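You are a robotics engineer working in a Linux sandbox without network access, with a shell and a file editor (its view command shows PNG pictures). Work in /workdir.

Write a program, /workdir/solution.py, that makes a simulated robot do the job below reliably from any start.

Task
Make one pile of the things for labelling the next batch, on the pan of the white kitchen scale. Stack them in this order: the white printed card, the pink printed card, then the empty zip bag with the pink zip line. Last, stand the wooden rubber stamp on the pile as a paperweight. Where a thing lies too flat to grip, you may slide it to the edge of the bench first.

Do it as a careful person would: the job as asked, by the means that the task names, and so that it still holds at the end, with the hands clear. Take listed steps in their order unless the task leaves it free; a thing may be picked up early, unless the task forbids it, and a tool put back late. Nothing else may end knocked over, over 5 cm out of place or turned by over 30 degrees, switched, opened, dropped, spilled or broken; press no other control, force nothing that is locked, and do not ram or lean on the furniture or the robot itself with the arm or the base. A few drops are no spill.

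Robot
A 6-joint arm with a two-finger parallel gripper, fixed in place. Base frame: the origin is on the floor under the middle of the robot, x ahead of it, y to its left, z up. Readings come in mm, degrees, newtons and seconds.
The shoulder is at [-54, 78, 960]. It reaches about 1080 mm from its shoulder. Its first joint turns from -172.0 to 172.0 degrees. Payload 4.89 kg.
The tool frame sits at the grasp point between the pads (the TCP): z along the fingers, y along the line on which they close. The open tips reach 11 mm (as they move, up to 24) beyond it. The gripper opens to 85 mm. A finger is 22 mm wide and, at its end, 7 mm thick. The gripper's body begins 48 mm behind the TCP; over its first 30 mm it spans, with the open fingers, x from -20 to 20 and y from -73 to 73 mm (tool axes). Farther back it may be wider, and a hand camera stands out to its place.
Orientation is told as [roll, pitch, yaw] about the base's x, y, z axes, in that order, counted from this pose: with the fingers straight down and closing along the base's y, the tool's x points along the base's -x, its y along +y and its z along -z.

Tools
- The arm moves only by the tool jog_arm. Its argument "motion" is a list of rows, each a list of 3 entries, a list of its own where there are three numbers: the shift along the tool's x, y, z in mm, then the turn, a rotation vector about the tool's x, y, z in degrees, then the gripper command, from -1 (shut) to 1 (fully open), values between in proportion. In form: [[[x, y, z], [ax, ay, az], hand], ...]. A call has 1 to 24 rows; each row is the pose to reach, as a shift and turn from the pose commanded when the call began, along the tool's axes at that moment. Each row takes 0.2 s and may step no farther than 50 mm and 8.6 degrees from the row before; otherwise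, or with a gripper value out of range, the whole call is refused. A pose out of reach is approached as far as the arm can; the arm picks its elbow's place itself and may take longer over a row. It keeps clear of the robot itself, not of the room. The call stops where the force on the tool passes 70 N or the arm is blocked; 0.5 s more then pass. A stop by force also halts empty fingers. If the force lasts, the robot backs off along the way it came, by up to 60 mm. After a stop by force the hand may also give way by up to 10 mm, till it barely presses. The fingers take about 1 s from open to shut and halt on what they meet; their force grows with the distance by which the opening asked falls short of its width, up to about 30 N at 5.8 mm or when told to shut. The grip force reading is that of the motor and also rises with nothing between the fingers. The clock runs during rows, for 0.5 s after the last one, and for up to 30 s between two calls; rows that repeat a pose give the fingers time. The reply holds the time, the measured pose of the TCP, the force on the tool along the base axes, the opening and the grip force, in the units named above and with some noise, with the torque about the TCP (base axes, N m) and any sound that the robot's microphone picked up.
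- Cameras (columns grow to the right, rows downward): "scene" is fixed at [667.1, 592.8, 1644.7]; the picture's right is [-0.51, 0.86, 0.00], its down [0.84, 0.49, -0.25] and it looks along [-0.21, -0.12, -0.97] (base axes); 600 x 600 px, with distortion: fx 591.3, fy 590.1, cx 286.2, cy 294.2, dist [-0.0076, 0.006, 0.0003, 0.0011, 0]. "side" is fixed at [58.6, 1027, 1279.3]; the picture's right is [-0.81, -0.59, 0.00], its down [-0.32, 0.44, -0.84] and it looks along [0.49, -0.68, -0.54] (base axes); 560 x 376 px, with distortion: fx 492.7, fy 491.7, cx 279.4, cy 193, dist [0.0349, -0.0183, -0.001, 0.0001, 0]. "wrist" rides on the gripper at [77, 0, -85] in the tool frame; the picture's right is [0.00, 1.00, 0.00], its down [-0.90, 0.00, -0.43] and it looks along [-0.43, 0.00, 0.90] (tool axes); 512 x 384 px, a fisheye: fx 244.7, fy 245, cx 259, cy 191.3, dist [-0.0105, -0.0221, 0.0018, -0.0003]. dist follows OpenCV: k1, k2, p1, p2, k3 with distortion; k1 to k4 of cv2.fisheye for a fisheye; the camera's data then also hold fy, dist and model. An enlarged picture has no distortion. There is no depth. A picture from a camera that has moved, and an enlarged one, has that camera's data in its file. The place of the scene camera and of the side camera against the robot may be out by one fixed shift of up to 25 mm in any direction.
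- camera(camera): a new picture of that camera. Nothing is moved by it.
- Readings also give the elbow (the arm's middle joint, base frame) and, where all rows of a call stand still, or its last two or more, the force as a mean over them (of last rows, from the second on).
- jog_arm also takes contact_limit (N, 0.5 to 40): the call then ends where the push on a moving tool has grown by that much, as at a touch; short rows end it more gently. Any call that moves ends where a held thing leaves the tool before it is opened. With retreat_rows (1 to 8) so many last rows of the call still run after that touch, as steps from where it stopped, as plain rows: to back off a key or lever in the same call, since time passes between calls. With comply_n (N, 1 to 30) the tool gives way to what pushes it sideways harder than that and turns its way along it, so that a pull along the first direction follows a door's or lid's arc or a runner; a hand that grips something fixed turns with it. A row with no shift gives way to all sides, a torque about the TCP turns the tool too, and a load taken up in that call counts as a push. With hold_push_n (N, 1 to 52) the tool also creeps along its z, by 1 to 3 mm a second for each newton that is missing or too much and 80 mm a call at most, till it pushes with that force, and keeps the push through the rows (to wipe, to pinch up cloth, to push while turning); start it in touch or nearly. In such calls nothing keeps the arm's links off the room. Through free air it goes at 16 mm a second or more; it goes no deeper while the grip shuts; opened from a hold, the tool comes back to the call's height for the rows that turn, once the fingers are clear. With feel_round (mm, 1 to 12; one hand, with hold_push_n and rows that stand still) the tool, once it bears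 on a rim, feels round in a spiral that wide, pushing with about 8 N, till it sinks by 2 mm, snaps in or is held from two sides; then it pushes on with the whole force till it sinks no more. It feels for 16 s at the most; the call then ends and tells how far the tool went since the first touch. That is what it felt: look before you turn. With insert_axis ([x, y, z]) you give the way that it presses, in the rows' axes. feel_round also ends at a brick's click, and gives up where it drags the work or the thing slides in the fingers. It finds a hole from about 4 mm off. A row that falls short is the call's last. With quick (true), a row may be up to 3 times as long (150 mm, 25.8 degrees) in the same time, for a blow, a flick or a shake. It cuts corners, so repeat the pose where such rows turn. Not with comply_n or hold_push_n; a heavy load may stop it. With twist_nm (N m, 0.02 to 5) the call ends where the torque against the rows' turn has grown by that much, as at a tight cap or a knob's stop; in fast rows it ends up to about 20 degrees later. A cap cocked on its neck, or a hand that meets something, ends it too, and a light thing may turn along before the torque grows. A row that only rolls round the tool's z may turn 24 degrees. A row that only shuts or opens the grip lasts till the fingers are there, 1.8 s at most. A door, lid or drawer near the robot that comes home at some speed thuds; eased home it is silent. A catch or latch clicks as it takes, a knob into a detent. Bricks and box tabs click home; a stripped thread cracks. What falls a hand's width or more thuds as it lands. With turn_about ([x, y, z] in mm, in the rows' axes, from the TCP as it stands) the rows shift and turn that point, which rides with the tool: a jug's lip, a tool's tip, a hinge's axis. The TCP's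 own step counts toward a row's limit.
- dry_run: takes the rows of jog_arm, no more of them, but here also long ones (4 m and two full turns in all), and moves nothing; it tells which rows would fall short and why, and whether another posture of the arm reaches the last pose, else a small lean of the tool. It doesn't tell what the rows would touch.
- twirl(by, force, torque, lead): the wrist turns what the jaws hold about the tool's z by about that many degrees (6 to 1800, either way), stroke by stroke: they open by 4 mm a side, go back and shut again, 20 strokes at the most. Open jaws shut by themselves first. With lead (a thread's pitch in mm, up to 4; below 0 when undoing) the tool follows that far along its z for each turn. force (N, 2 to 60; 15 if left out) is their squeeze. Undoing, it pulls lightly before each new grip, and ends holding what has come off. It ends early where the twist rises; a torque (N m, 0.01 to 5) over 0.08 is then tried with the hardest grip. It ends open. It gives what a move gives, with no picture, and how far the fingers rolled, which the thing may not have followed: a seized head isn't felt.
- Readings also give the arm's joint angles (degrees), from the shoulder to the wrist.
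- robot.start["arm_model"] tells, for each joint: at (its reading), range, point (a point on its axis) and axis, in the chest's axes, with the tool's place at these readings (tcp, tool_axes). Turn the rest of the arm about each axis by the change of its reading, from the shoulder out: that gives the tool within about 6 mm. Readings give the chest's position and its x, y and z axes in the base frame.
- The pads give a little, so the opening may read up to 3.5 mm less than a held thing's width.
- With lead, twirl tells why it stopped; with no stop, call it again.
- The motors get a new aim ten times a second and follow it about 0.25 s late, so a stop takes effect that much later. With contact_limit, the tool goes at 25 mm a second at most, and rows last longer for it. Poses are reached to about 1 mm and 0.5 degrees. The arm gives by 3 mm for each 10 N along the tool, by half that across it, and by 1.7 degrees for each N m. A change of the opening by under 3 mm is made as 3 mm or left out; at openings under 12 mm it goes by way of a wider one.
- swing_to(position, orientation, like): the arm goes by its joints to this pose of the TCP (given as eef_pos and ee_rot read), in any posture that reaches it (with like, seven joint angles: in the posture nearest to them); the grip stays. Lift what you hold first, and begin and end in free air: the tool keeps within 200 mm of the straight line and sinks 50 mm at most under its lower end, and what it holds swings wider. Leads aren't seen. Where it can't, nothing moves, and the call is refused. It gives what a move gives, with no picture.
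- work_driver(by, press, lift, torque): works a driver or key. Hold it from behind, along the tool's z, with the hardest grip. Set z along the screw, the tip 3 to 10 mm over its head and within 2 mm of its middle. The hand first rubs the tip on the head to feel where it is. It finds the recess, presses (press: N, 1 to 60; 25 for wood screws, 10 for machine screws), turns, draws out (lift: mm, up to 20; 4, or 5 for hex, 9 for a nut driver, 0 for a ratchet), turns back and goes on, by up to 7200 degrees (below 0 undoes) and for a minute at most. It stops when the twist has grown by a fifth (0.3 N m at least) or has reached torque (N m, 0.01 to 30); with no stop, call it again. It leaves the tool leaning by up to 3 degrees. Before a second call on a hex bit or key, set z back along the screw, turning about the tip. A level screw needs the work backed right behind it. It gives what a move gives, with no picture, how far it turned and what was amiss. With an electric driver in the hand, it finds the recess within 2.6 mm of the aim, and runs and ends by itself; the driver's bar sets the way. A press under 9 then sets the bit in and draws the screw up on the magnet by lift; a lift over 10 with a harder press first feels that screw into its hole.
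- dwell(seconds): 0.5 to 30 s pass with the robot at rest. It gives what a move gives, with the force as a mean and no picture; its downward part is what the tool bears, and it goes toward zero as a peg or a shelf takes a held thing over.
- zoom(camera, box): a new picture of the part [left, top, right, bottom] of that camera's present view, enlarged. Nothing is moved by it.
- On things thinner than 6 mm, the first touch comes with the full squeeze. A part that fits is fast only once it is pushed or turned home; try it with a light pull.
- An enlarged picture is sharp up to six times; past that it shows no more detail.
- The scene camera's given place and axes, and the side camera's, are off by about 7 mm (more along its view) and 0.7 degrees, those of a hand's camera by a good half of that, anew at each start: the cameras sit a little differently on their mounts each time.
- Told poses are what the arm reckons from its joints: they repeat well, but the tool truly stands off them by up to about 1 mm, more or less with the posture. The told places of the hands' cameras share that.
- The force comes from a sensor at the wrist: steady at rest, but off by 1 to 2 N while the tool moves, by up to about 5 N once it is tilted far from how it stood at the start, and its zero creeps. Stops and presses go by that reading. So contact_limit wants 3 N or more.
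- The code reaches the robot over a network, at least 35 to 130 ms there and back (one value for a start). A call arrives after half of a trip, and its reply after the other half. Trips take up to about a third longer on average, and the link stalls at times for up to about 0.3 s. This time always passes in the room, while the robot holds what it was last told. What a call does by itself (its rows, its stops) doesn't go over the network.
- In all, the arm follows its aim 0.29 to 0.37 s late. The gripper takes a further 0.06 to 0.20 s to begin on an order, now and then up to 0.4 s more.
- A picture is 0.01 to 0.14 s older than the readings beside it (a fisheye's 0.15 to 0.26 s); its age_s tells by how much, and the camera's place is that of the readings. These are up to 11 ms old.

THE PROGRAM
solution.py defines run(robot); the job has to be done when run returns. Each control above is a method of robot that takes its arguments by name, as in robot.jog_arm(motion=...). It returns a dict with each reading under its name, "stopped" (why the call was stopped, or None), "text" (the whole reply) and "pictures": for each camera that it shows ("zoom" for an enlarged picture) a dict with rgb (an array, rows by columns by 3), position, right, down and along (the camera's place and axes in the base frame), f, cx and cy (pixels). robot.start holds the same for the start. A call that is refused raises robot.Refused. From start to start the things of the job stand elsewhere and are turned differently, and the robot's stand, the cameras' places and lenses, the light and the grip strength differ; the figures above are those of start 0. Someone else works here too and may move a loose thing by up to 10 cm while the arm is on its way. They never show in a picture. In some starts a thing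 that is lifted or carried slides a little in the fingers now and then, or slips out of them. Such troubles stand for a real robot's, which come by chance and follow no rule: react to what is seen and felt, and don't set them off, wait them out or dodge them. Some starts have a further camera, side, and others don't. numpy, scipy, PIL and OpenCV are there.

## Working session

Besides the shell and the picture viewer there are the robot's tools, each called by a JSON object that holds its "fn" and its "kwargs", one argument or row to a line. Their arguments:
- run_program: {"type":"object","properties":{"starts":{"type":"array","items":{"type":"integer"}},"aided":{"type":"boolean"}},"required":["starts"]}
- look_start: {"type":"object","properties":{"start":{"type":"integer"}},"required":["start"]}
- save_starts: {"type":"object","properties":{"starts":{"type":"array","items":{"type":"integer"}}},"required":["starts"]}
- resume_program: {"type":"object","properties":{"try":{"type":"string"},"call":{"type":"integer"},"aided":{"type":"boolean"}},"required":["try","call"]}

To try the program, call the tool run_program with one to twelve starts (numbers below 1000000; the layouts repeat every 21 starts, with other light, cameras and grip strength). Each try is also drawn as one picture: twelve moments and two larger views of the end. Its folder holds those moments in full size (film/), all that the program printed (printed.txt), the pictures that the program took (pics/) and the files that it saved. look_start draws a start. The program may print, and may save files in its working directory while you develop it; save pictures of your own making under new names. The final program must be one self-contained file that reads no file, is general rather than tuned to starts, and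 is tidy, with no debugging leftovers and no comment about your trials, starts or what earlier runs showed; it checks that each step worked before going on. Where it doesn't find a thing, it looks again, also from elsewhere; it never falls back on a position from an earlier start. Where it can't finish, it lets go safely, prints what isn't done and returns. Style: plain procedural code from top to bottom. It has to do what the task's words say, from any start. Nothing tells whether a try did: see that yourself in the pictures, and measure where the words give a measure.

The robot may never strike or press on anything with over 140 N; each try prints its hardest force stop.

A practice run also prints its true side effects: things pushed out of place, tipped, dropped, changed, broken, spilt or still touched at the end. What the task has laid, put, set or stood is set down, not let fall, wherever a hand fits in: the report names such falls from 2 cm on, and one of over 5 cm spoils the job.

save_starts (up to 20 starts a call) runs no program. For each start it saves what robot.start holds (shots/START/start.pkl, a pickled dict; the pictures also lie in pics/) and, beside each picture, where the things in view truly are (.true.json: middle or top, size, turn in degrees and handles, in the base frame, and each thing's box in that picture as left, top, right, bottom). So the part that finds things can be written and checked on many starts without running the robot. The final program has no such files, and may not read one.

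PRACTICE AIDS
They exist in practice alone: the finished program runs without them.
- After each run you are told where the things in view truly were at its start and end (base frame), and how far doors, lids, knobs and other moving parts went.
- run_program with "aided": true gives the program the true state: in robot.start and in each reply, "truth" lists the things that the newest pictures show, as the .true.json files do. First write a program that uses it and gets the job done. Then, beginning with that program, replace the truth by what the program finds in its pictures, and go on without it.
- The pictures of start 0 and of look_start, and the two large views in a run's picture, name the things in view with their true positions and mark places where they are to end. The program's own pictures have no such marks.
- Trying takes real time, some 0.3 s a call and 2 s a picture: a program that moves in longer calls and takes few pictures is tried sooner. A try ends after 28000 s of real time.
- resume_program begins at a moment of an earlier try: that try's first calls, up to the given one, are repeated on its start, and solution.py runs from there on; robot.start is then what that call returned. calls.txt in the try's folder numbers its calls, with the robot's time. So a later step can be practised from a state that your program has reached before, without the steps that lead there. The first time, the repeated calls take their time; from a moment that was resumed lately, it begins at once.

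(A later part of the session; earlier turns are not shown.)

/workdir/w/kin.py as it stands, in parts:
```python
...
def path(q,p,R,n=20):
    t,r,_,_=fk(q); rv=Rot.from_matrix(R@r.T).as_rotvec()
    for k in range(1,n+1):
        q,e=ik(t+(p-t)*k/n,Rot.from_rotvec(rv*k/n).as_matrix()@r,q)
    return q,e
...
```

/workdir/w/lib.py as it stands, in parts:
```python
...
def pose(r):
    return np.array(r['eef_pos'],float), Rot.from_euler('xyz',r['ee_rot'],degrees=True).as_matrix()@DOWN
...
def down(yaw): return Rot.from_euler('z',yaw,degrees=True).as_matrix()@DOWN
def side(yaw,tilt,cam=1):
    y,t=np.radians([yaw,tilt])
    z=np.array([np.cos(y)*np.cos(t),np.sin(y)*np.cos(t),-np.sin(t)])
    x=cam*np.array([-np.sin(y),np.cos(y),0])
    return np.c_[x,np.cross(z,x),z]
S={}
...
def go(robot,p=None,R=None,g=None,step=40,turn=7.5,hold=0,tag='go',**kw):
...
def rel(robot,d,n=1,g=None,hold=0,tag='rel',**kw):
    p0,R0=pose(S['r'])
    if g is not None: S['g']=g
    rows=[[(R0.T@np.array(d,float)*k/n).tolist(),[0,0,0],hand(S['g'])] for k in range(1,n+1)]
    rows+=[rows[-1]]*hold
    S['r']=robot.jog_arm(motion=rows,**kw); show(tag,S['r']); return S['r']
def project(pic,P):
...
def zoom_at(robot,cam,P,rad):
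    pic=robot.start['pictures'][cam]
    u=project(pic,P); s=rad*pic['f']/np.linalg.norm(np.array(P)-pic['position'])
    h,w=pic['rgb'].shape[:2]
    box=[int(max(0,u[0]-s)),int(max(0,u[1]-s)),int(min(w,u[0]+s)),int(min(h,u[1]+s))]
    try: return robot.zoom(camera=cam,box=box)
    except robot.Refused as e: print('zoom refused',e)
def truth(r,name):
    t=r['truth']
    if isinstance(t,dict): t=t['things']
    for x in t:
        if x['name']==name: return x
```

{"fn": "run_program", "kwargs": {
  "starts": [0],
  "aided": true
}}

```text
start 0: the program ran to its end; ended at 22 s after 20 calls; force stops 0; side effects: none; picture: runs/003_start0/film.png
truly, at the start (base frame, mm): spare white card middle [490.0, 660.0, 722.0], its own corners [[429.0, 618.0, 720.0], [556.0, 627.0, 720.0], [551.0, 702.0, 720.0], [424.0, 693.0, 720.0]], 100% lying open; kitchen scale pan top [773.0, 495.0, 738.0], turned -90.0 degrees; batch card middle [490.0, 560.0, 722.0], its own corners [[427.0, 522.0, 720.0], [553.0, 522.0, 720.0], [553.0, 598.0, 720.0], [427.0, 598.0, 720.0]], 100% lying open; large zip bag middle [508.0, 780.0, 721.0], its own corners [[574.0, 740.0, 721.0], [571.0, 825.0, 721.0], [446.0, 820.0, 720.0], [449.0, 735.0, 720.0]], 100% lying open; rubber stamp middle [524.0, 339.0, 759.0], turned -33.0 degrees
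truly, at the end (base frame, mm): spare white card middle [395.0, 660.0, 721.0], its own corners [[334.0, 617.0, 717.0], [461.0, 626.0, 720.0], [455.0, 702.0, 720.0], [329.0, 693.0, 717.0]], 100% lying open; kitchen scale pan top [773.0, 495.0, 738.0], turned -90.0 degrees; batch card middle [490.0, 560.0, 722.0], its own corners [[427.0, 522.0, 720.0], [553.0, 522.0, 720.0], [553.0, 598.0, 720.0], [427.0, 598.0, 720.0]], 100% lying open; large zip bag middle [508.0, 780.0, 721.0], its own corners [[574.0, 740.0, 721.0], [571.0, 825.0, 721.0], [446.0, 820.0, 720.0], [449.0, 735.0, 720.0]], 100% lying open; rubber stamp middle [524.0, 339.0, 759.0], turned -33.0 degrees; spoon middle [755.0, 620.0, 729.0], turned 178.0 degrees; sealer timer dial middle [673.0, 845.0, 743.0], turned to -85.7 degrees (shut -120.0, open 120.0); kitchen scale tare button middle [669.0, 440.0, 739.0], slid to -0.0 (shut 0.0, open 2.0); kitchen scale middle [755.0, 495.0, 729.0], turned -90.0 degrees; sealer arm middle [819.0, 845.0, 853.0], turned to -22.0 degrees (shut -22.0, open 0.0); bag sealer middle [830.0, 804.0, 761.0], turned 0.0 degrees
truly, parts that move: sealer timer dial turns from -120 (shut) to 120 (open) degrees: -85.7 at the start, -85.7 to -85.7 on the way, -85.7 at the end; kitchen scale tare button slides from 0 (shut) to 2 (open) mm: -0 at the start, -0 to -0 on the way, -0 at the end; sealer arm turns from -22 (shut) to 0 (open) degrees: -22 at the start, -22 to -22 on the way, -22 at the end
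[958.0, 845.0, 791.0], 'now': -22.0, 'shut_open': [-22.0, 0.0]}]
rel t 21.5 p [424.9, 660.1, 802.4] r [0.0, 0.0, 0.0] F [0.3, -0.7, -0.1] T [0.08, 0.07, -0.03] o 29.6 0.0 q [50.8, 46.7, 0.0, 75.2, 121.9, 90.0, 50.9] None
[{'name': 'spare white card', 'centre': [395.0, 660.0, 721.0], 'corners': [[455.0, 702.0, 720.0], [329.0, 693.0, 717.0], [334.0, 617.0, 717.0], [461.0, 626.0, 720.0]], 'top_z': 722.0, 'own_corners': [[334.0, 617.0, 717.0], [461.0, 626.0, 720.0], [455.0, 702.0, 720.0], [329.0, 693.0, 717.0]], 'lies_open': 1.0}, {'name': 'kitchen scale pan', 'top': [773.0, 495.0, 738.0], 'size': [146.0, 140.0], 'yaw': -90.0}, {'name': 'batch card', 'centre': [490.0, 560.0, 722.0], 'corners': [[553.0, 598.0, 720.0], [427.0, 598.0, 720.0], [427.0, 522.0, 720.0], [553.0, 522.0, 720.0]], 'top_z': 723.0, 'own_corners': [[427.0, 522.0, 720.0], [553.0, 522.0, 720.0], [553.0, 598.0, 720.0], [427.0, 598.0, 720.0]], 'lies_open': 1.0}, {'name': 'large zip bag', 'centre': [508.0, 780.0, 721.0], 'corners': [[571.0, 825.0, 721.0], [446.0, 820.0, 720.0], [449.0, 735.0, 720.0], [574.0, 740.0, 721.0]], 'top_z': 722.0, 'own_corners': [[574.0, 740.0, 721.0], [571.0, 825.0, 721.0], [446.0, 820.0, 720.0], [449.0, 735.0, 720.0]], 'lies_open': 1.0}, {'name': 'rubber stamp', 'centre': [524.0, 339.0, 759.0], 'size': [62.0, 32.0, 78.0], 'yaw': -33.0, 'tilt': 0, 'foot_top_z': [720.0, 798.0], 'handles': [[524.0, 339.0, 781.0]]}, {'name': 'spoon', 'centre': [755.0, 620.0, 729.0], 'size': [189.0, 39.0, 18.0], 'yaw': 178.0, 'tilt': 0, 'foot_top_z': [720.0, 738.0], 'handles': [[781.0, 619.0, 728.0]]}, {'name': 'sealer timer dial', 'centre': [673.0, 845.0, 743.0], 'handles': [[672.0, 845.0, 743.0]], 'moves': 'turns', 'axis': [1.0, 0.0, 0.0], 'pivot': [680.0, 845.0, 743.0], 'now': -85.7, 'shut_open': [-120.0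, 120.0]}, {'name': 'kitchen scale tare button', 'centre': [669.0, 440.0, 739.0], 'handles': [[669.0, 440.0, 741.0]], 'moves': 'slides', 'axis': [0.0, 0.0, -1.0], 'now': -0.0, 'shut_open': [0.0, 2.0]}, {'name': 'kitchen scale', 'centre': [755.0, 495.0, 729.0], 'size': [170.0, 220.0, 18.0], 'yaw': -90.0, 'tilt': 0, 'foot_top_z': [720.0, 738.0]}, {'name': 'sealer arm', 'centre': [819.0, 845.0, 853.0], 'handles': [[746.0, 845.0, 906.0]], 'moves': 'turns', 'axis': [0.0, -1.0, 0.0], 'pivot': [958.0, 845.0, 791.0], 'now': -22.0, 'shut_open': [-22.0, 0.0]}, {'name': 'bag sealer', 'centre': [830.0, 804.0, 761.0], 'size': [300.0, 154.0, 82.0], 'yaw': 0.0, 'tilt': 0, 'foot_top_z': [720.0, 802.0]}]
```

```bash
cd /workdir; grep -v "^\[{" runs/003_start0/printed.txt | cut -c1-260 | grep -v -E "^(time|eef_pos|ee_rot|force|torque|opening|finger_force|joint angles|elbow|chest|truth)"; ls runs/003_start0 runs/003_start0/pics; cat runs/003_start0/calls.txt
```

```text
go t 3.0 p [529.7, 659.9, 879.8] r [-0.1, 0.1, 0.0] F [0.0, 0.3, 0.2] T [-0.04, -0.01, -0.01] o 85.3 0.0 q [45.0, 49.7, 0.0, 57.1, 106.7, 90.0, 45.1] None
joints allow a turn about the tool's z of: [130.0, -220.0]
taken
go t 4.7 p [390.6, 660.1, 779.7] r [0.0, -0.1, 0.0] F [0.4, -0.5, -0.1] T [0.08, 0.07, -0.03] o 29.6 0.1 q [53.0, 46.6, 0.0, 79.4, 126.0, 90.1, 53.0] None
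go t 7.2 p [390.0, 660.0, 743.7] r [0.0, 0.0, -0.1] F [0.3, -0.3, 1.2] T [0.03, 0.0, -0.01] o 29.6 0.0 q [53.0, 49.6, 0.0, 80.0, 129.5, 90.0, 53.0] stopped in row 5: the force on the tool changed by as much as was asked; the commanded pose now lies on the row'
joints allow a turn about the tool's z of: [120.0, -220.0]
stopped in row 5: the force on the tool changed by as much as was asked; the commanded pose now lies on the row's line, as far along as the tool got
dwell t 8.2 p [390.0, 660.0, 743.7] r [0.0, 0.0, 0.0] F [0.2, -0.5, 1.1] T [0.03, 0.03, 0.0] o 29.6 0.1 q [53.0, 49.6, 0.0, 80.0, 129.6, 90.0, 53.0] None
rel t 9.2 p [390.1, 659.7, 763.4] r [0.0, 0.0, 0.0] F [0.1, -0.4, -0.1] T [0.07, 0.01, 0.02] o 29.6 0.1 q [53.0, 47.9, 0.0, 79.8, 127.7, 90.0, 53.0] None
go t 10.6 p [520.4, 660.5, 755.6] r [0.0, 0.1, -0.1] F [0.4, -0.1, 0.1] T [0.0, 0.03, 0.01] o 29.6 0.0 q [45.5, 56.6, 0.0, 63.4, 119.9, 89.9, 45.6] None
go t 12.1 p [520.1, 660.5, 744.7] r [-0.1, 0.0, 0.0] F [0.0, -0.6, 1.7] T [0.05, 0.01, 0.01] o 29.6 0.2 q [45.6, 57.4, 0.0, 63.6, 121.0, 90.0, 45.6] stopped in row 5: the force on the tool changed by as much as was asked; the commanded pose now lies on the row
joints allow a turn about the tool's z of: [130.0, -220.0]
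stopped in row 5: the force on the tool changed by as much as was asked; the commanded pose now lies on the row's line, as far along as the tool got
dwell t 13.2 p [520.1, 660.5, 744.8] r [0.0, 0.0, 0.0] F [0.4, -0.2, 0.8] T [-0.01, 0.07, 0.01] o 29.6 0.1 q [45.6, 57.4, 0.0, 63.7, 121.0, 90.0, 45.6] None
rel t 14.7 p [520.0, 660.4, 744.6] r [0.0, -0.1, 0.0] F [0.7, -0.1, 6.1] T [-0.02, -0.01, 0.02] o 29.6 0.2 q [45.6, 57.3, 0.0, 63.8, 121.3, 90.1, 45.6] None
mean force: [0.05, -0.47, 4.27]
joints allow a turn about the tool's z of: [130.0, -220.0]
rel t 17.4 p [471.2, 660.5, 744.6] r [0.1, -0.2, 0.0] F [2.1, -0.3, 5.1] T [0.01, 0.0, 0.05] o 29.6 0.5 q [48.2, 54.0, 0.0, 70.8, 125.0, 90.1, 48.3] None
joints allow a turn about the tool's z of: [120.0, -220.0]
rel t 20.1 p [426.1, 660.9, 744.7] r [0.1, -0.2, -0.1] F [2.2, -0.7, 5.3] T [0.07, 0.06, 0.0] o 29.6 0.2 q [50.8, 51.4, 0.0, 76.1, 127.7, 90.1, 50.9] None
joints allow a turn about the tool's z of: [120.0, -220.0]
rel t 21.5 p [424.9, 660.1, 802.4] r [0.0, 0.0, 0.0] F [0.3, -0.7, -0.1] T [0.08, 0.07, -0.03] o 29.6 0.0 q [50.8, 46.7, 0.0, 75.2, 121.9, 90.0, 50.9] None
runs/003_start0:
calls.txt
film
film.png
pics
printed.txt
solution.py

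runs/003_start0/pics:
000_scene.json
000_scene.png
000_side.json
000_side.png
000_wrist.json
000_wrist.png
001_zoom.json
001_zoom.png
003_wrist.json
003_wrist.png
005_wrist.json
005_wrist.png
014_wrist.json
014_wrist.png
017_wrist.json
017_wrist.png
020_wrist.json
020_wrist.png
022_wrist.json
022_wrist.png
023_zoom.json
023_zoom.png
1 0.1 s zoom
2 3.0 s jog_arm
3 3.0 s camera
4 4.7 s jog_arm
5 4.7 s camera
6 7.2 s jog_arm
7 8.2 s dwell
8 9.2 s jog_arm
9 10.6 s jog_arm
10 12.1 s jog_arm
11 13.2 s dwell
12 13.2 s camera
13 14.7 s jog_arm
14 17.4 s jog_arm
15 17.4 s camera
16 20.1 s jog_arm
17 20.2 s camera
18 21.5 s jog_arm
19 21.5 s camera
20 21.6 s zoom
```

View /workdir/runs/003_start0/film.png

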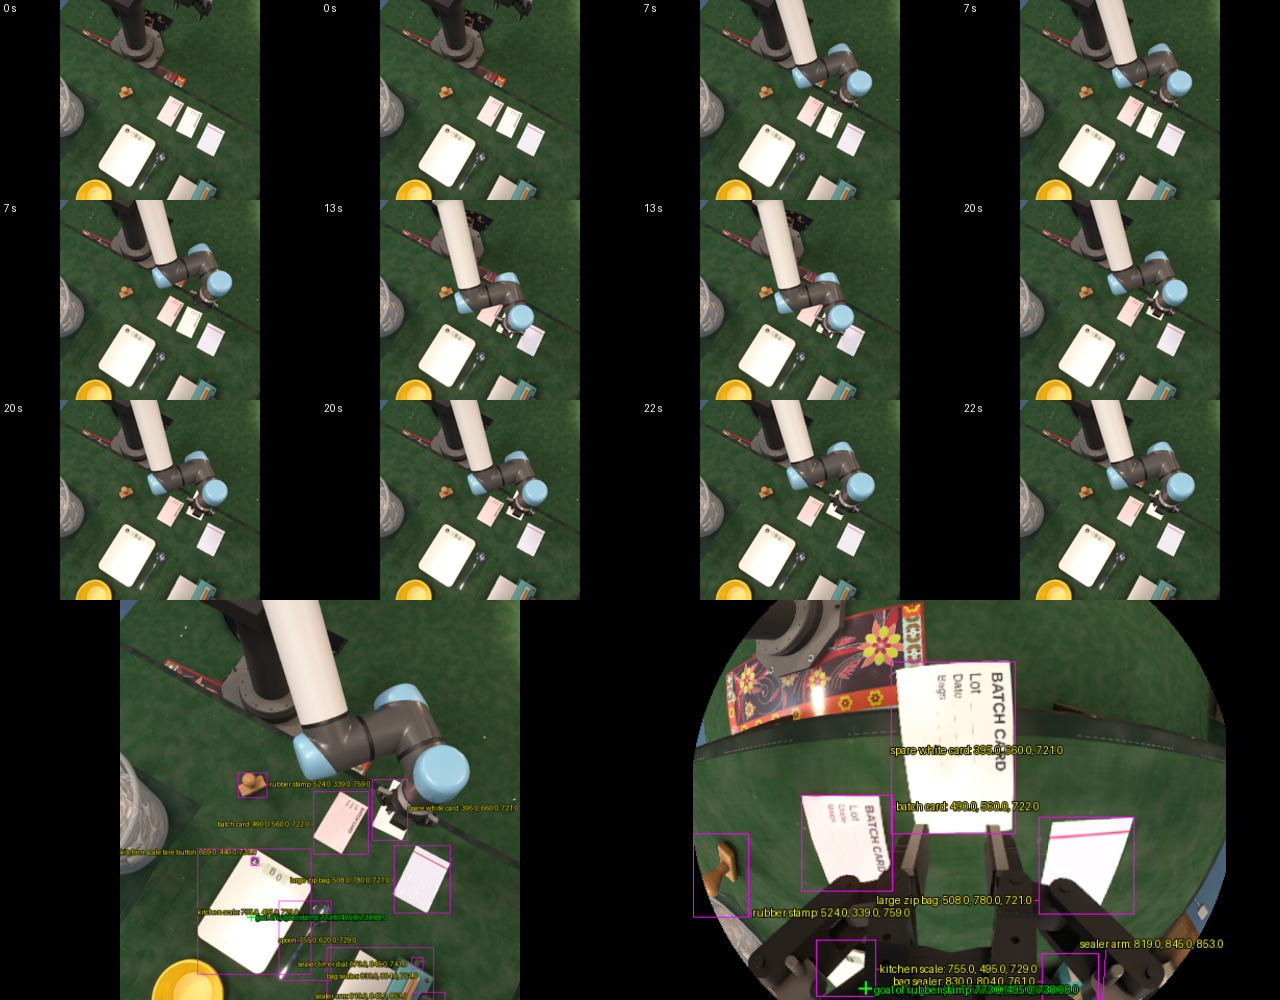

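```bash
cd /workdir; cat > w/mont.py <<'E'
import sys
from PIL import Image, ImageDraw
out=sys.argv[1]; n=int(sys.argv[2]); w=int(sys.argv[3]); fs=sys.argv[4:]
ims=[Image.open(f).convert('RGB') for f in fs]
ims=[i.resize((w,int(i.height*w/i.width))) for i in ims]
rows=[ims[i:i+n] for i in range(0,len(ims),n)]
M=Image.new('RGB',(w*n,sum(max(i.height for i in r) for r in rows)))
y=0;k=0
for r in rows:
    for j,i in enumerate(r):
        M.paste(i,(j*w,y)); ImageDraw.Draw(M).text((j*w+3,y+3),fs[k].split('/')[-1][:-4] if 'runs' not in fs[k] else fs[k].split('/')[1][:14]+' '+fs[k].split('/')[-1][:-4],fill=(255,255,0)); k+=1
    y+=max(i.height for i in r)
M.save(out)
E
P=runs/003_start0/pics; python3 w/mont.py w/m.png 3 512 $P/001_zoom.png $P/023_zoom.png $P/003_wrist.png $P/005_wrist.png $P/014_wrist.png $P/020_wrist.png; cat $P/023_zoom.json; python3 -c "
from PIL import Image; print(Image.open('$P/023_zoom.png').size)"
```

```text
{"position": [58.6, 1027.0, 1279.3], "right": [-0.8097, -0.5869, 0.0], "down": [-0.3181, 0.4388, -0.8404], "along": [0.4932, -0.6804, -0.5419], "f": 1975.7, "cx": 405.5, "cy": -357.3, "age_s": 0.125}(560, 375)
```

View /workdir/w/m.png

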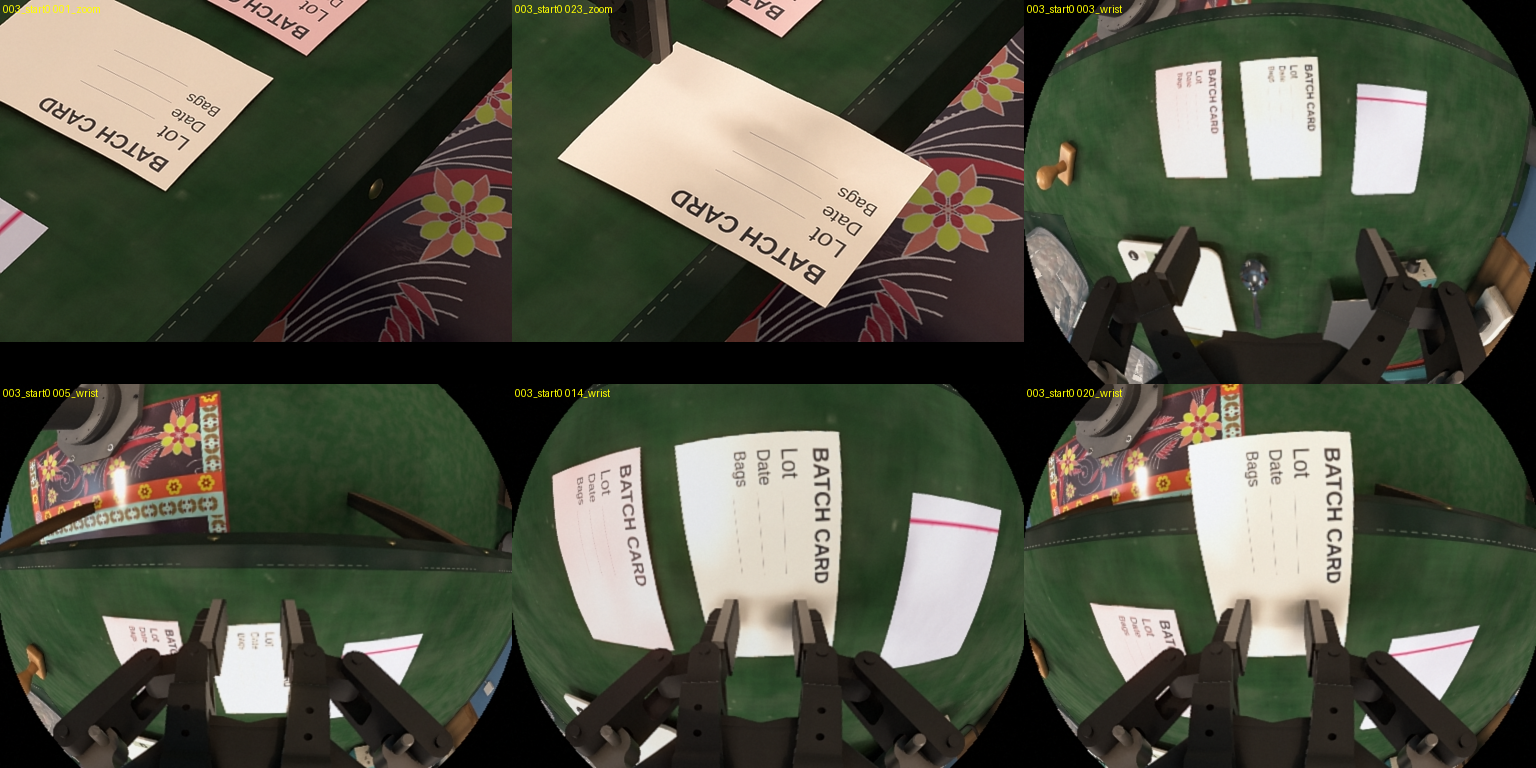

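```bash
cd /workdir; cat > w/util.py <<'E'
import sys, json, numpy as np, cv2, pickle
sys.path.insert(0,'/workdir/w')
from lib import project
from PIL import Image
def load(f):
    f=f.replace('.png','')
    p=json.load(open(f+'.json'))
    for k in('position','right','down','along'): p[k]=np.array(p[k],float)
    p['rgb']=np.array(Image.open(f+'.png').convert('RGB')); return p
def rect(p,x0,x1,y0,y1,z,s=1.):
    X,Y=np.meshgrid(np.arange(x0,x1,s),np.arange(y0,y1,s),indexing='ij')
    u=project(p,np.stack([X,Y,X*0+z],-1)).astype(np.float32)
    return cv2.remap(p['rgb'],u[...,0],u[...,1],cv2.INTER_LINEAR)
E
cat > /tmp/a.py <<'E'
import sys; sys.path.insert(0,'w')
from util import *
ims=[]
for n in ['003_wrist','005_wrist','022_wrist','000_scene']:
    a=rect(load('runs/003_start0/pics/'+n),300,600,500,840,720,.5)
    for x in range(300,600,20):
        cv2.line(a,(0,(x-300)*2),(20,(x-300)*2),(255,255,0)); cv2.putText(a,str(x),(22,(x-300)*2+4),0,.4,(255,255,0))
    cv2.polylines(a,[np.array([[(y-500)*2,(x-300)*2] for x,y in [[427,522],[553,522],[553,598],[427,598]]])],True,(255,0,0))
    ims.append(a)
Image.fromarray(np.vstack([np.hstack(ims[:2]),np.hstack(ims[2:])])).save('w/m.png')
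E
python3 /tmp/a.py
```

```text
(no output)
```

View /workdir/w/m.png

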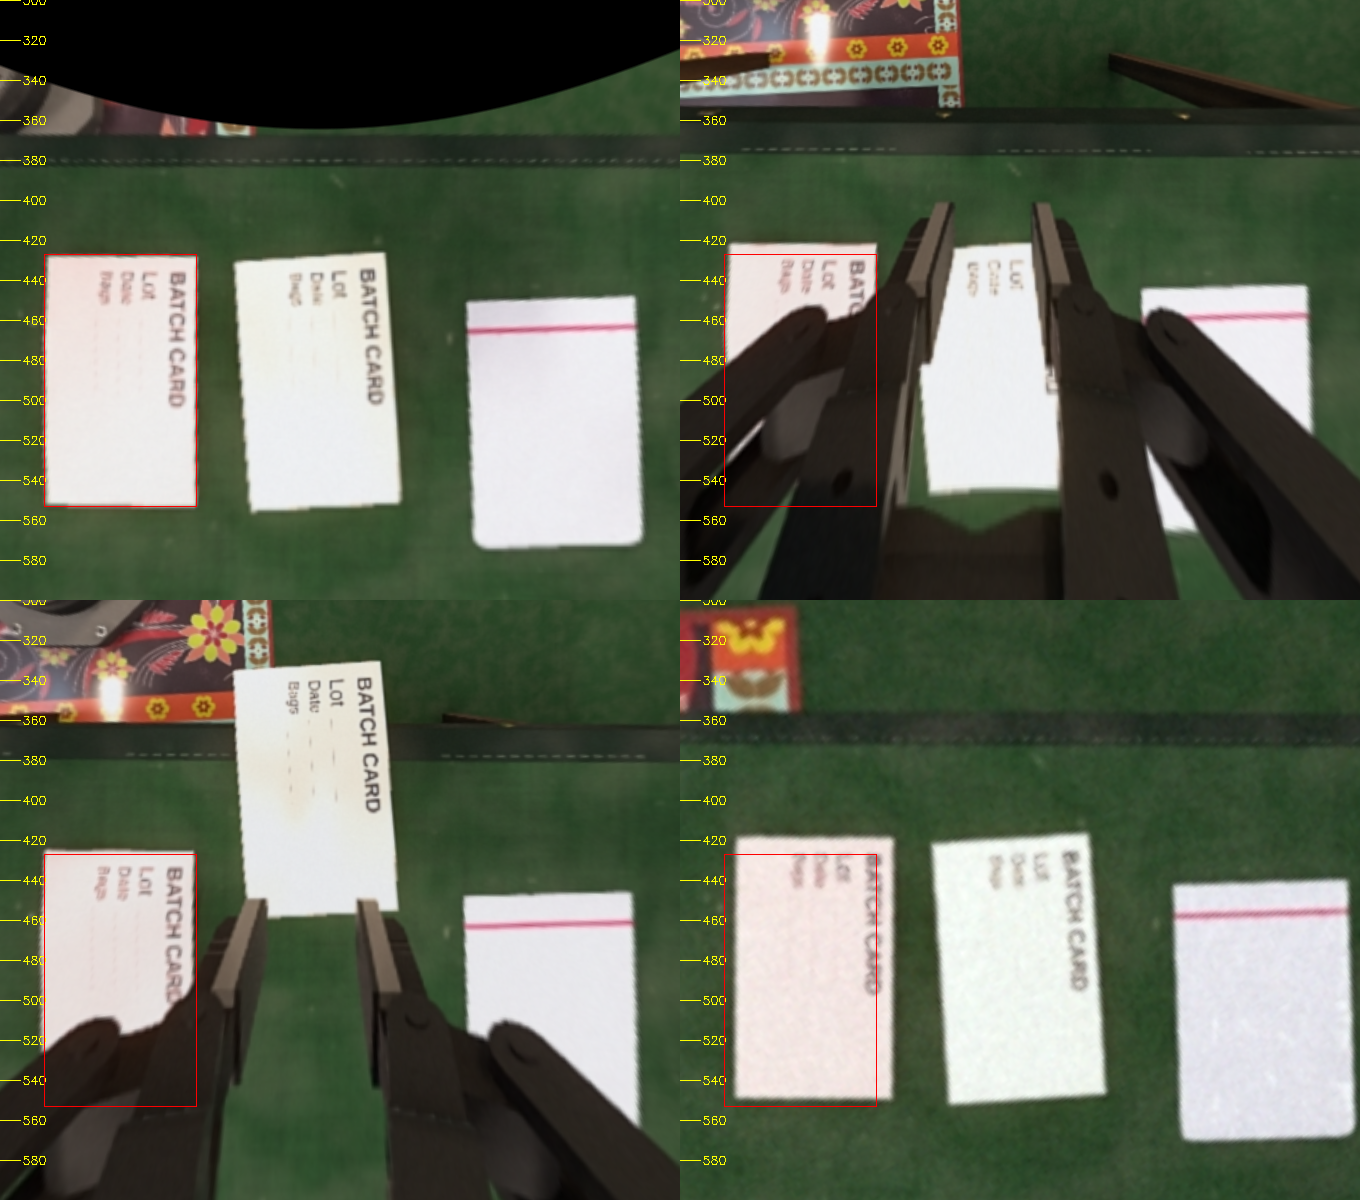

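```bash
cd /workdir; cat > w/e2.py <<'E'
def dry(robot,p,R,tag):
    p0,R0=pose(S['r'])
    rv=Rot.from_matrix(R0.T@R).as_rotvec(degrees=True)
    r=robot.dry_run(motion=[[(R0.T@(np.array(p)-p0)).tolist(),rv.tolist(),0]]); print(tag,r['text'])
def run(robot):
    S['r']=robot.start; S['g']=30
    y=655; ex=365
    for cam in (1,-1):
        for t in (10,15,20,25):
            dry(robot,[290,y,730],side(0,t,cam),(cam,t))
            dry(robot,[240,780,730],side(0,t,cam),(cam,t,'far'))
    R=side(0,25); z=R[:,2]
    T=np.array([ex-12,y,727.])
    go(robot,[330,y,860],down(-90),g=55)
    go(robot,T-24*z-55*z+[0,0,30],R)
    go(robot,T-24*z-45*z,R)
    robot.camera(camera='wrist')
    go(robot,T-24*z,R,step=15)
    robot.camera(camera='wrist')
    zoom_at(robot,'side',[380,660,730],90)
    go(robot,T-24*z+[0,0,8],R,g=20,step=3)
    rel(robot,[0,0,0],g=0,hold=2)
    r=robot.camera(camera='wrist'); print(truth(r,'spare white card'))
    zoom_at(robot,'side',[380,660,730],90)
    rel(robot,[0,0,60],n=4)
    r=robot.camera(camera='wrist'); print(truth(r,'spare white card'))
    zoom_at(robot,'side',[380,660,770],90)
    R=side(0,45); z=R[:,2]
    pan=np.array([773,495,738.])
    far=pan+[63,0,0]
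    L=106
    go(robot,far-(L+24)*z+[0,0,15],R,step=25)
    r=robot.camera(camera='wrist'); print(truth(r,'spare white card'))
    robot.camera(camera='scene')
    zoom_at(robot,'side',pan+[-20,0,30],120)
    for h in (60,40,20):
        T=far+[-np.sqrt(L*L-h*h)+1,0,h]
        go(robot,T-24*z,R,step=8)
        r=robot.camera(camera='wrist'); print(truth(r,'spare white card'))
    zoom_at(robot,'side',pan+[-20,0,30],120)
    n=np.array([z[0],0,-z[2]])[::-1]
    T=far+[-L+2,0,12]
    go(robot,T-24*z,R,step=8)
    rel(robot,n*10,n=3,g=20,hold=1)
    r=robot.camera(camera='wrist'); print(truth(r,'spare white card'))
    zoom_at(robot,'side',pan+[-20,0,30],120)
    rel(robot,[-35,0,0],n=7)
    r=robot.camera(camera='wrist'); print(truth(r,'spare white card'))
    zoom_at(robot,'side',pan+[-20,0,30],120)
    rel(robot,[-50,0,100],n=4)
E
cat w/lib.py w/e2.py > solution.py
```

```text
(no output)
```

{"fn": "resume_program", "kwargs": {
  "try": "003_start0",
  "call": 19,
  "aided": true
}}

```text
start 0: the program crashed; ended at 30 s after 22 calls; force stops 0; side effects: none; picture: runs/004_start0/film.png
truly, at the start (base frame, mm): spare white card middle [490.0, 660.0, 722.0], its own corners [[429.0, 618.0, 720.0], [556.0, 627.0, 720.0], [551.0, 702.0, 720.0], [424.0, 693.0, 720.0]], 100% lying open; kitchen scale pan top [773.0, 495.0, 738.0], turned -90.0 degrees; batch card middle [490.0, 560.0, 722.0], its own corners [[427.0, 522.0, 720.0], [553.0, 522.0, 720.0], [553.0, 598.0, 720.0], [427.0, 598.0, 720.0]], 100% lying open; large zip bag middle [508.0, 780.0, 721.0], its own corners [[574.0, 740.0, 721.0], [571.0, 825.0, 721.0], [446.0, 820.0, 720.0], [449.0, 735.0, 720.0]], 100% lying open; rubber stamp middle [524.0, 339.0, 759.0], turned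 -33.0 degrees
truly, at the end (base frame, mm): spare white card middle [395.0, 660.0, 721.0], its own corners [[334.0, 617.0, 717.0], [461.0, 626.0, 720.0], [455.0, 702.0, 720.0], [329.0, 693.0, 717.0]], 100% lying open; kitchen scale pan top [773.0, 495.0, 738.0], turned -90.0 degrees; batch card middle [490.0, 560.0, 722.0], its own corners [[427.0, 522.0, 720.0], [553.0, 522.0, 720.0], [553.0, 598.0, 720.0], [427.0, 598.0, 720.0]], 100% lying open; large zip bag middle [508.0, 780.0, 721.0], its own corners [[574.0, 740.0, 721.0], [571.0, 825.0, 721.0], [446.0, 820.0, 720.0], [449.0, 735.0, 720.0]], 100% lying open; rubber stamp middle [524.0, 339.0, 759.0], turned -33.0 degrees; sealer timer dial middle [673.0, 845.0, 743.0], turned to -85.7 degrees (shut -120.0, open 120.0); spoon middle [755.0, 620.0, 729.0], turned 178.0 degrees; kitchen scale tare button middle [669.0, 440.0, 739.0], slid to -0.0 (shut 0.0, open 2.0)
truly, parts that move: sealer timer dial turns from -120 (shut) to 120 (open) degrees: -85.7 at the start, -85.7 to -85.7 on the way, -85.7 at the end; kitchen scale tare button slides from 0 (shut) to 2 (open) mm: -0 at the start, -0 to -0 on the way, -0 at the end; sealer arm turns from -22 (shut) to 0 (open) degrees: -22 at the start, -22 to -22 on the way, -22 at the end
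(1, 10) every row is in reach
(1, 10, 'far') every row is in reach
(1, 15) every row is in reach
(1, 15, 'far') every row is in reach
(1, 20) every row is in reach
(1, 20, 'far') every row is in reach
(1, 25) every row is in reach
(1, 25, 'far') every row is in reach
(-1, 10) every row is in reach
(-1, 10, 'far') every row is in reach
(-1, 15) every row is in reach
(-1, 15, 'far') every row is in reach
(-1, 20) every row is in reach
(-1, 20, 'far') every row is in reach
(-1, 25) every row is in reach
(-1, 25, 'far') every row is in reach
go t 25.3 p [330.1, 654.8, 860.5] r [0.1, 0.0, -90.2] F [0.0, -0.1, 0.0] T [0.01, 0.02, 0.0] o 54.7 0.1 q [56.7, 37.1, 0.0, 83.1, 120.2, 90.1, 146.9] None
go t 27.8 p [281.2, 655.4, 790.2] r [64.8, 0.0, -90.0] F [-0.7, -0.7, -4.0] T [0.07, -0.46, 0.13] o 54.7 0.0 q [78.0, 56.8, 0.0, 93.5, 174.0, 152.3, 153.5] None
go t 28.7 p [290.9, 654.9, 756.1] r [65.3, 0.3, -90.1] F [-0.7, -1.0, -4.5] T [0.11, -0.56, 0.18] o 54.7 0.1 q [77.2, 61.4, 0.0, 91.6, 178.8, 152.4, 151.7] None
go t 30.1 p [330.8, 654.8, 736.8] r [64.8, -0.1, -89.6] F [-1.7, -0.7, -4.5] T [0.07, -0.61, 0.15] o 54.7 0.0 q [73.7, 64.9, 0.0, 89.1, 185.4, 150.1, 144.8] None
Traceback (most recent call last):
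  File "solution.py", line 79, in run
    zoom_at(robot,'side',[380,660,730],90)
    ~~~~~~~^^^^^^^^^^^^^^^^^^^^^^^^^^^^^^^
  File "solution.py", line 49, in zoom_at
    pic=robot.start['pictures'][cam]
        ~~~~~~~~~~~~~~~~~~~~~~~^^^^^
KeyError: 'side'
```

```bash
cd /workdir; python3 - <<'E'
s=open('w/lib.py').read()
s=s.replace("    pic=robot.start['pictures'][cam]\n","    if cam not in S: S[cam]=robot.start['pictures'].get(cam) or robot.camera(camera=cam)['pictures'][cam]\n    pic=S[cam]\n")
s=s.replace("        if x['name']==name: return x","        if x['name']==name: return {k:v for k,v in x.items() if k not in('corners','box')}")
open('w/lib.py','w').write(s)
s=open('w/e2.py').read()
a=s.index("    for cam in"); b=s.index("    R=side(0,25)")
open('w/e2.py','w').write(s[:a]+s[b:])
E
cat w/lib.py w/e2.py > solution.py
```

```text
(no output)
```

{"fn": "resume_program", "kwargs": {
  "try": "003_start0",
  "call": 19,
  "aided": true
}}

```text
start 0: the program ran to its end; ended at 49 s after 34 calls; force stops 0; side effects: none; picture: runs/005_start0/film.png
truly, at the start (base frame, mm): spare white card middle [490.0, 660.0, 722.0], its own corners [[429.0, 618.0, 720.0], [556.0, 627.0, 720.0], [551.0, 702.0, 720.0], [424.0, 693.0, 720.0]], 100% lying open; kitchen scale pan top [773.0, 495.0, 738.0], turned -90.0 degrees; batch card middle [490.0, 560.0, 722.0], its own corners [[427.0, 522.0, 720.0], [553.0, 522.0, 720.0], [553.0, 598.0, 720.0], [427.0, 598.0, 720.0]], 100% lying open; large zip bag middle [508.0, 780.0, 721.0], its own corners [[574.0, 740.0, 721.0], [571.0, 825.0, 721.0], [446.0, 820.0, 720.0], [449.0, 735.0, 720.0]], 100% lying open; rubber stamp middle [524.0, 339.0, 759.0], turned -33.0 degrees
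truly, at the end (base frame, mm): spare white card middle [685.0, 501.0, 742.0], its own corners [[738.0, 459.0, 758.0], [628.0, 472.0, 729.0], [626.0, 543.0, 741.0], [734.0, 534.0, 765.0]], 94% lying open; kitchen scale pan top [773.0, 495.0, 738.0], turned -90.0 degrees; batch card middle [490.0, 560.0, 722.0], its own corners [[427.0, 522.0, 720.0], [553.0, 522.0, 720.0], [553.0, 598.0, 720.0], [427.0, 598.0, 720.0]], 100% lying open; large zip bag middle [508.0, 780.0, 721.0], its own corners [[574.0, 740.0, 721.0], [571.0, 825.0, 721.0], [446.0, 820.0, 720.0], [449.0, 735.0, 720.0]], 100% lying open; rubber stamp middle [524.0, 339.0, 759.0], turned -33.0 degrees; kitchen scale tare button middle [669.0, 440.0, 739.0], slid to -0.0 (shut 0.0, open 2.0); kitchen scale middle [755.0, 495.0, 729.0], turned -90.0 degrees; spoon middle [755.0, 620.0, 729.0], turned 178.0 degrees; mixed cracker bag middle [750.0, 232.0, 887.0], turned -167.0 degrees; mixed cracker bag middle [729.0, 224.0, 827.0], turned -142.0 degrees; mixed cracker bag middle [682.0, 188.0, 908.0], turned -110.0 degrees; mixed cracker bag middle [697.0, 203.0, 770.0], turned -136.0 degrees; mixed cracker bag middle [724.0, 187.0, 914.0], turned -171.0 degrees; mixed cracker bag middle [674.0, 181.0, 851.0], turned -123.0 degrees; mixed cracker bag middle [794.0, 220.0, 820.0], turned 154.0 degrees; mixed cracker bag middle [764.0, 225.0, 755.0], turned -92.0 degrees
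truly, parts that move: sealer timer dial turns from -120 (shut) to 120 (open) degrees: -85.7 at the start, -85.7 to -85.7 on the way, -85.7 at the end; kitchen scale tare button slides from 0 (shut) to 2 (open) mm: -0 at the start, -0 to -0 on the way, -0 at the end; sealer arm turns from -22 (shut) to 0 (open) degrees: -22 at the start, -22 to -22 on the way, -22 at the end
843.6] r [44.9, -0.3, -90.0] F [-0.5, 0.1, -3.2] T [0.0, -0.36, 0.02] o 1.7 30.2 q [33.1, 52.5, 0.0, 80.5, 172.7, 112.8, 114.6] None
{'name': 'spare white card', 'centre': [750.0, 503.0, 783.0], 'top_z': 839.0, 'own_corners': [[755.0, 456.0, 834.0], [709.0, 480.0, 738.0], [726.0, 552.0, 738.0], [754.0, 532.0, 839.0]], 'lies_open': 0.5}
go t 40.1 p [732.3, 494.5, 815.0] r [44.7, 0.1, -90.0] F [-0.7, 0.0, -2.4] T [0.02, -0.32, 0.03] o 1.7 29.2 q [33.6, 54.3, 0.0, 82.3, 176.1, 112.8, 115.3] None
{'name': 'spare white card', 'centre': [730.0, 503.0, 762.0], 'top_z': 811.0, 'own_corners': [[744.0, 457.0, 805.0], [678.0, 479.0, 738.0], [690.0, 552.0, 738.0], [742.0, 533.0, 811.0]], 'lies_open': 0.65}
go t 41.5 p [722.7, 495.7, 795.1] r [45.2, 0.4, -90.0] F [-0.3, 0.0, -2.0] T [0.02, -0.26, 0.04] o 1.7 29.4 q [34.1, 55.8, 0.0, 83.5, 179.3, 113.2, 115.7] None
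{'name': 'spare white card', 'centre': [710.0, 506.0, 752.0], 'top_z': 793.0, 'own_corners': [[734.0, 458.0, 785.0], [653.0, 483.0, 738.0], [664.0, 555.0, 742.0], [734.0, 533.0, 793.0]], 'lies_open': 0.75}
go t 42.8 p [715.8, 495.2, 774.9] r [45.0, -0.3, -90.0] F [-1.0, -0.1, -2.3] T [0.01, -0.45, 0.07] o 1.7 29.5 q [34.5, 57.4, 0.0, 83.9, 180.8, 113.8, 115.8] None
{'name': 'spare white card', 'centre': [693.0, 508.0, 744.0], 'top_z': 773.0, 'own_corners': [[727.0, 458.0, 766.0], [633.0, 491.0, 728.0], [646.0, 561.0, 742.0], [729.0, 532.0, 773.0]], 'lies_open': 0.88}
go t 43.8 p [715.1, 494.5, 767.8] r [45.1, -0.3, -90.0] F [-0.4, 0.2, -0.7] T [0.03, -0.38, 0.05] o 1.7 29.7 q [34.5, 58.1, 0.0, 83.9, 181.5, 113.8, 115.8] None
rel t 45.3 p [721.8, 495.0, 774.1] r [45.1, -0.2, -90.0] F [-1.1, -0.9, -3.6] T [0.11, -0.41, 0.14] o 19.7 0.0 q [34.2, 57.9, 0.0, 83.0, 180.5, 113.6, 115.5] None
{'name': 'spare white card', 'centre': [686.0, 501.0, 742.0], 'top_z': 765.0, 'own_corners': [[738.0, 459.0, 758.0], [628.0, 472.0, 729.0], [626.0, 543.0, 741.0], [734.0, 534.0, 765.0]], 'lies_open': 0.94}
rel t 47.5 p [687.1, 494.8, 774.2] r [45.1, -0.2, -90.0] F [-1.1, -0.7, -2.9] T [0.12, -0.33, 0.13] o 19.7 0.0 q [35.9, 55.8, 0.0, 88.2, 183.0, 114.7, 116.9] None
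{'name': 'spare white card', 'centre': [685.0, 501.0, 742.0], 'top_z': 765.0, 'own_corners': [[738.0, 459.0, 758.0], [628.0, 472.0, 729.0], [626.0, 543.0, 741.0], [734.0, 534.0, 765.0]], 'lies_open': 0.94}
rel t 49.1 p [636.6, 494.3, 874.0] r [45.1, -0.2, -90.0] F [-1.4, -0.7, -3.2] T [0.08, -0.39, 0.12] o 19.7 0.1 q [38.6, 42.1, 0.0, 96.0, 176.1, 116.3, 119.3] None
```

```bash
cd /workdir; head -12 runs/005_start0/printed.txt; P=runs/005_start0/pics; ls $P/*.png;  python3 w/mont.py w/m.png 4 480 $P/*zoom.png $(ls $P/*wrist.png | sed -n '2,7p')
```

```text
go t 24.6 p [329.9, 655.0, 860.1] r [0.1, 0.1, -90.1] F [-0.1, -0.2, 0.1] T [0.03, -0.04, -0.01] o 54.7 0.1 q [56.7, 37.1, 0.0, 83.1, 120.3, 90.1, 146.8] None
go t 27.1 p [281.5, 654.6, 790.1] r [64.8, 0.1, -90.1] F [-0.9, -1.1, -4.3] T [0.09, -0.52, 0.18] o 54.7 0.2 q [78.0, 56.7, 0.0, 93.6, 174.2, 152.3, 153.5] None
go t 28.0 p [291.2, 654.8, 755.9] r [65.1, 0.0, -89.8] F [-1.2, -1.4, -4.3] T [0.13, -0.56, 0.23] o 54.7 0.1 q [77.2, 61.3, 0.0, 91.8, 179.0, 152.1, 151.3] None
go t 29.4 p [330.7, 655.4, 737.6] r [65.1, 0.0, -90.2] F [-1.3, -0.6, -4.0] T [0.06, -0.53, 0.12] o 54.7 0.1 q [73.8, 64.9, 0.0, 88.8, 184.3, 150.7, 145.8] None
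go t 30.8 p [330.8, 655.2, 745.2] r [65.1, 0.0, -89.7] F [-1.6, -1.0, -5.3] T [0.08, -0.7, 0.17] o 19.7 0.1 q [73.7, 64.1, 0.0, 89.5, 185.1, 150.4, 144.7] None
rel t 32.5 p [330.8, 655.2, 745.2] r [65.1, 0.0, -89.7] F [-1.2, -0.7, -5.2] T [0.07, -0.67, 0.13] o 1.7 29.7 q [73.7, 64.1, 0.0, 89.5, 185.1, 150.4, 144.8] None
{'name': 'spare white card', 'centre': [403.0, 660.0, 726.0], 'top_z': 740.0, 'own_corners': [[343.0, 617.0, 738.0], [468.0, 626.0, 720.0], [463.0, 702.0, 720.0], [338.0, 693.0, 739.0]], 'lies_open': 1.0}
rel t 34.1 p [330.8, 655.2, 805.4] r [65.1, 0.0, -89.7] F [-1.3, -0.9, -5.1] T [0.1, -0.65, 0.16] o 1.7 29.6 q [73.7, 56.9, 0.0, 92.2, 180.7, 150.4, 144.8] None
{'name': 'spare white card', 'centre': [396.0, 660.0, 769.0], 'top_z': 801.0, 'own_corners': [[343.0, 618.0, 798.0], [451.0, 626.0, 733.0], [446.0, 702.0, 734.0], [339.0, 693.0, 800.0]], 'lies_open': 0.92}
go t 38.5 p [744.5, 494.0, 843.6] r [44.9, -0.3, -90.0] F [-0.5, 0.1, -3.2] T [0.0, -0.36, 0.02] o 1.7 30.2 q [33.1, 52.5, 0.0, 80.5, 172.7, 112.8, 114.6] None
{'name': 'spare white card', 'centre': [750.0, 503.0, 783.0], 'top_z': 839.0, 'own_corners': [[755.0, 456.0, 834.0], [709.0, 480.0, 738.0], [726.0, 552.0, 738.0], [754.0, 532.0, 839.0]], 'lies_open': 0.5}
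go t 40.1 p [732.3, 494.5, 815.0] r [44.7, 0.1, -90.0] F [-0.7, 0.0, -2.4] T [0.02, -0.32, 0.03] o 1.7 29.2 q [33.6, 54.3, 0.0, 82.3, 176.1, 112.8, 115.3] None
runs/005_start0/pics/024_wrist.png
runs/005_start0/pics/029_wrist.png
runs/005_start0/pics/031_wrist.png
runs/005_start0/pics/032_side.png
runs/005_start0/pics/033_zoom.png
runs/005_start0/pics/037_wrist.png
runs/005_start0/pics/038_zoom.png
runs/005_start0/pics/040_wrist.png
runs/005_start0/pics/041_zoom.png
runs/005_start0/pics/044_wrist.png
runs/005_start0/pics/045_scene.png
runs/005_start0/pics/046_zoom.png
runs/005_start0/pics/048_wrist.png
runs/005_start0/pics/050_wrist.png
runs/005_start0/pics/052_wrist.png
runs/005_start0/pics/053_zoom.png
runs/005_start0/pics/057_wrist.png
runs/005_start0/pics/058_zoom.png
runs/005_start0/pics/060_wrist.png
runs/005_start0/pics/061_zoom.png
```

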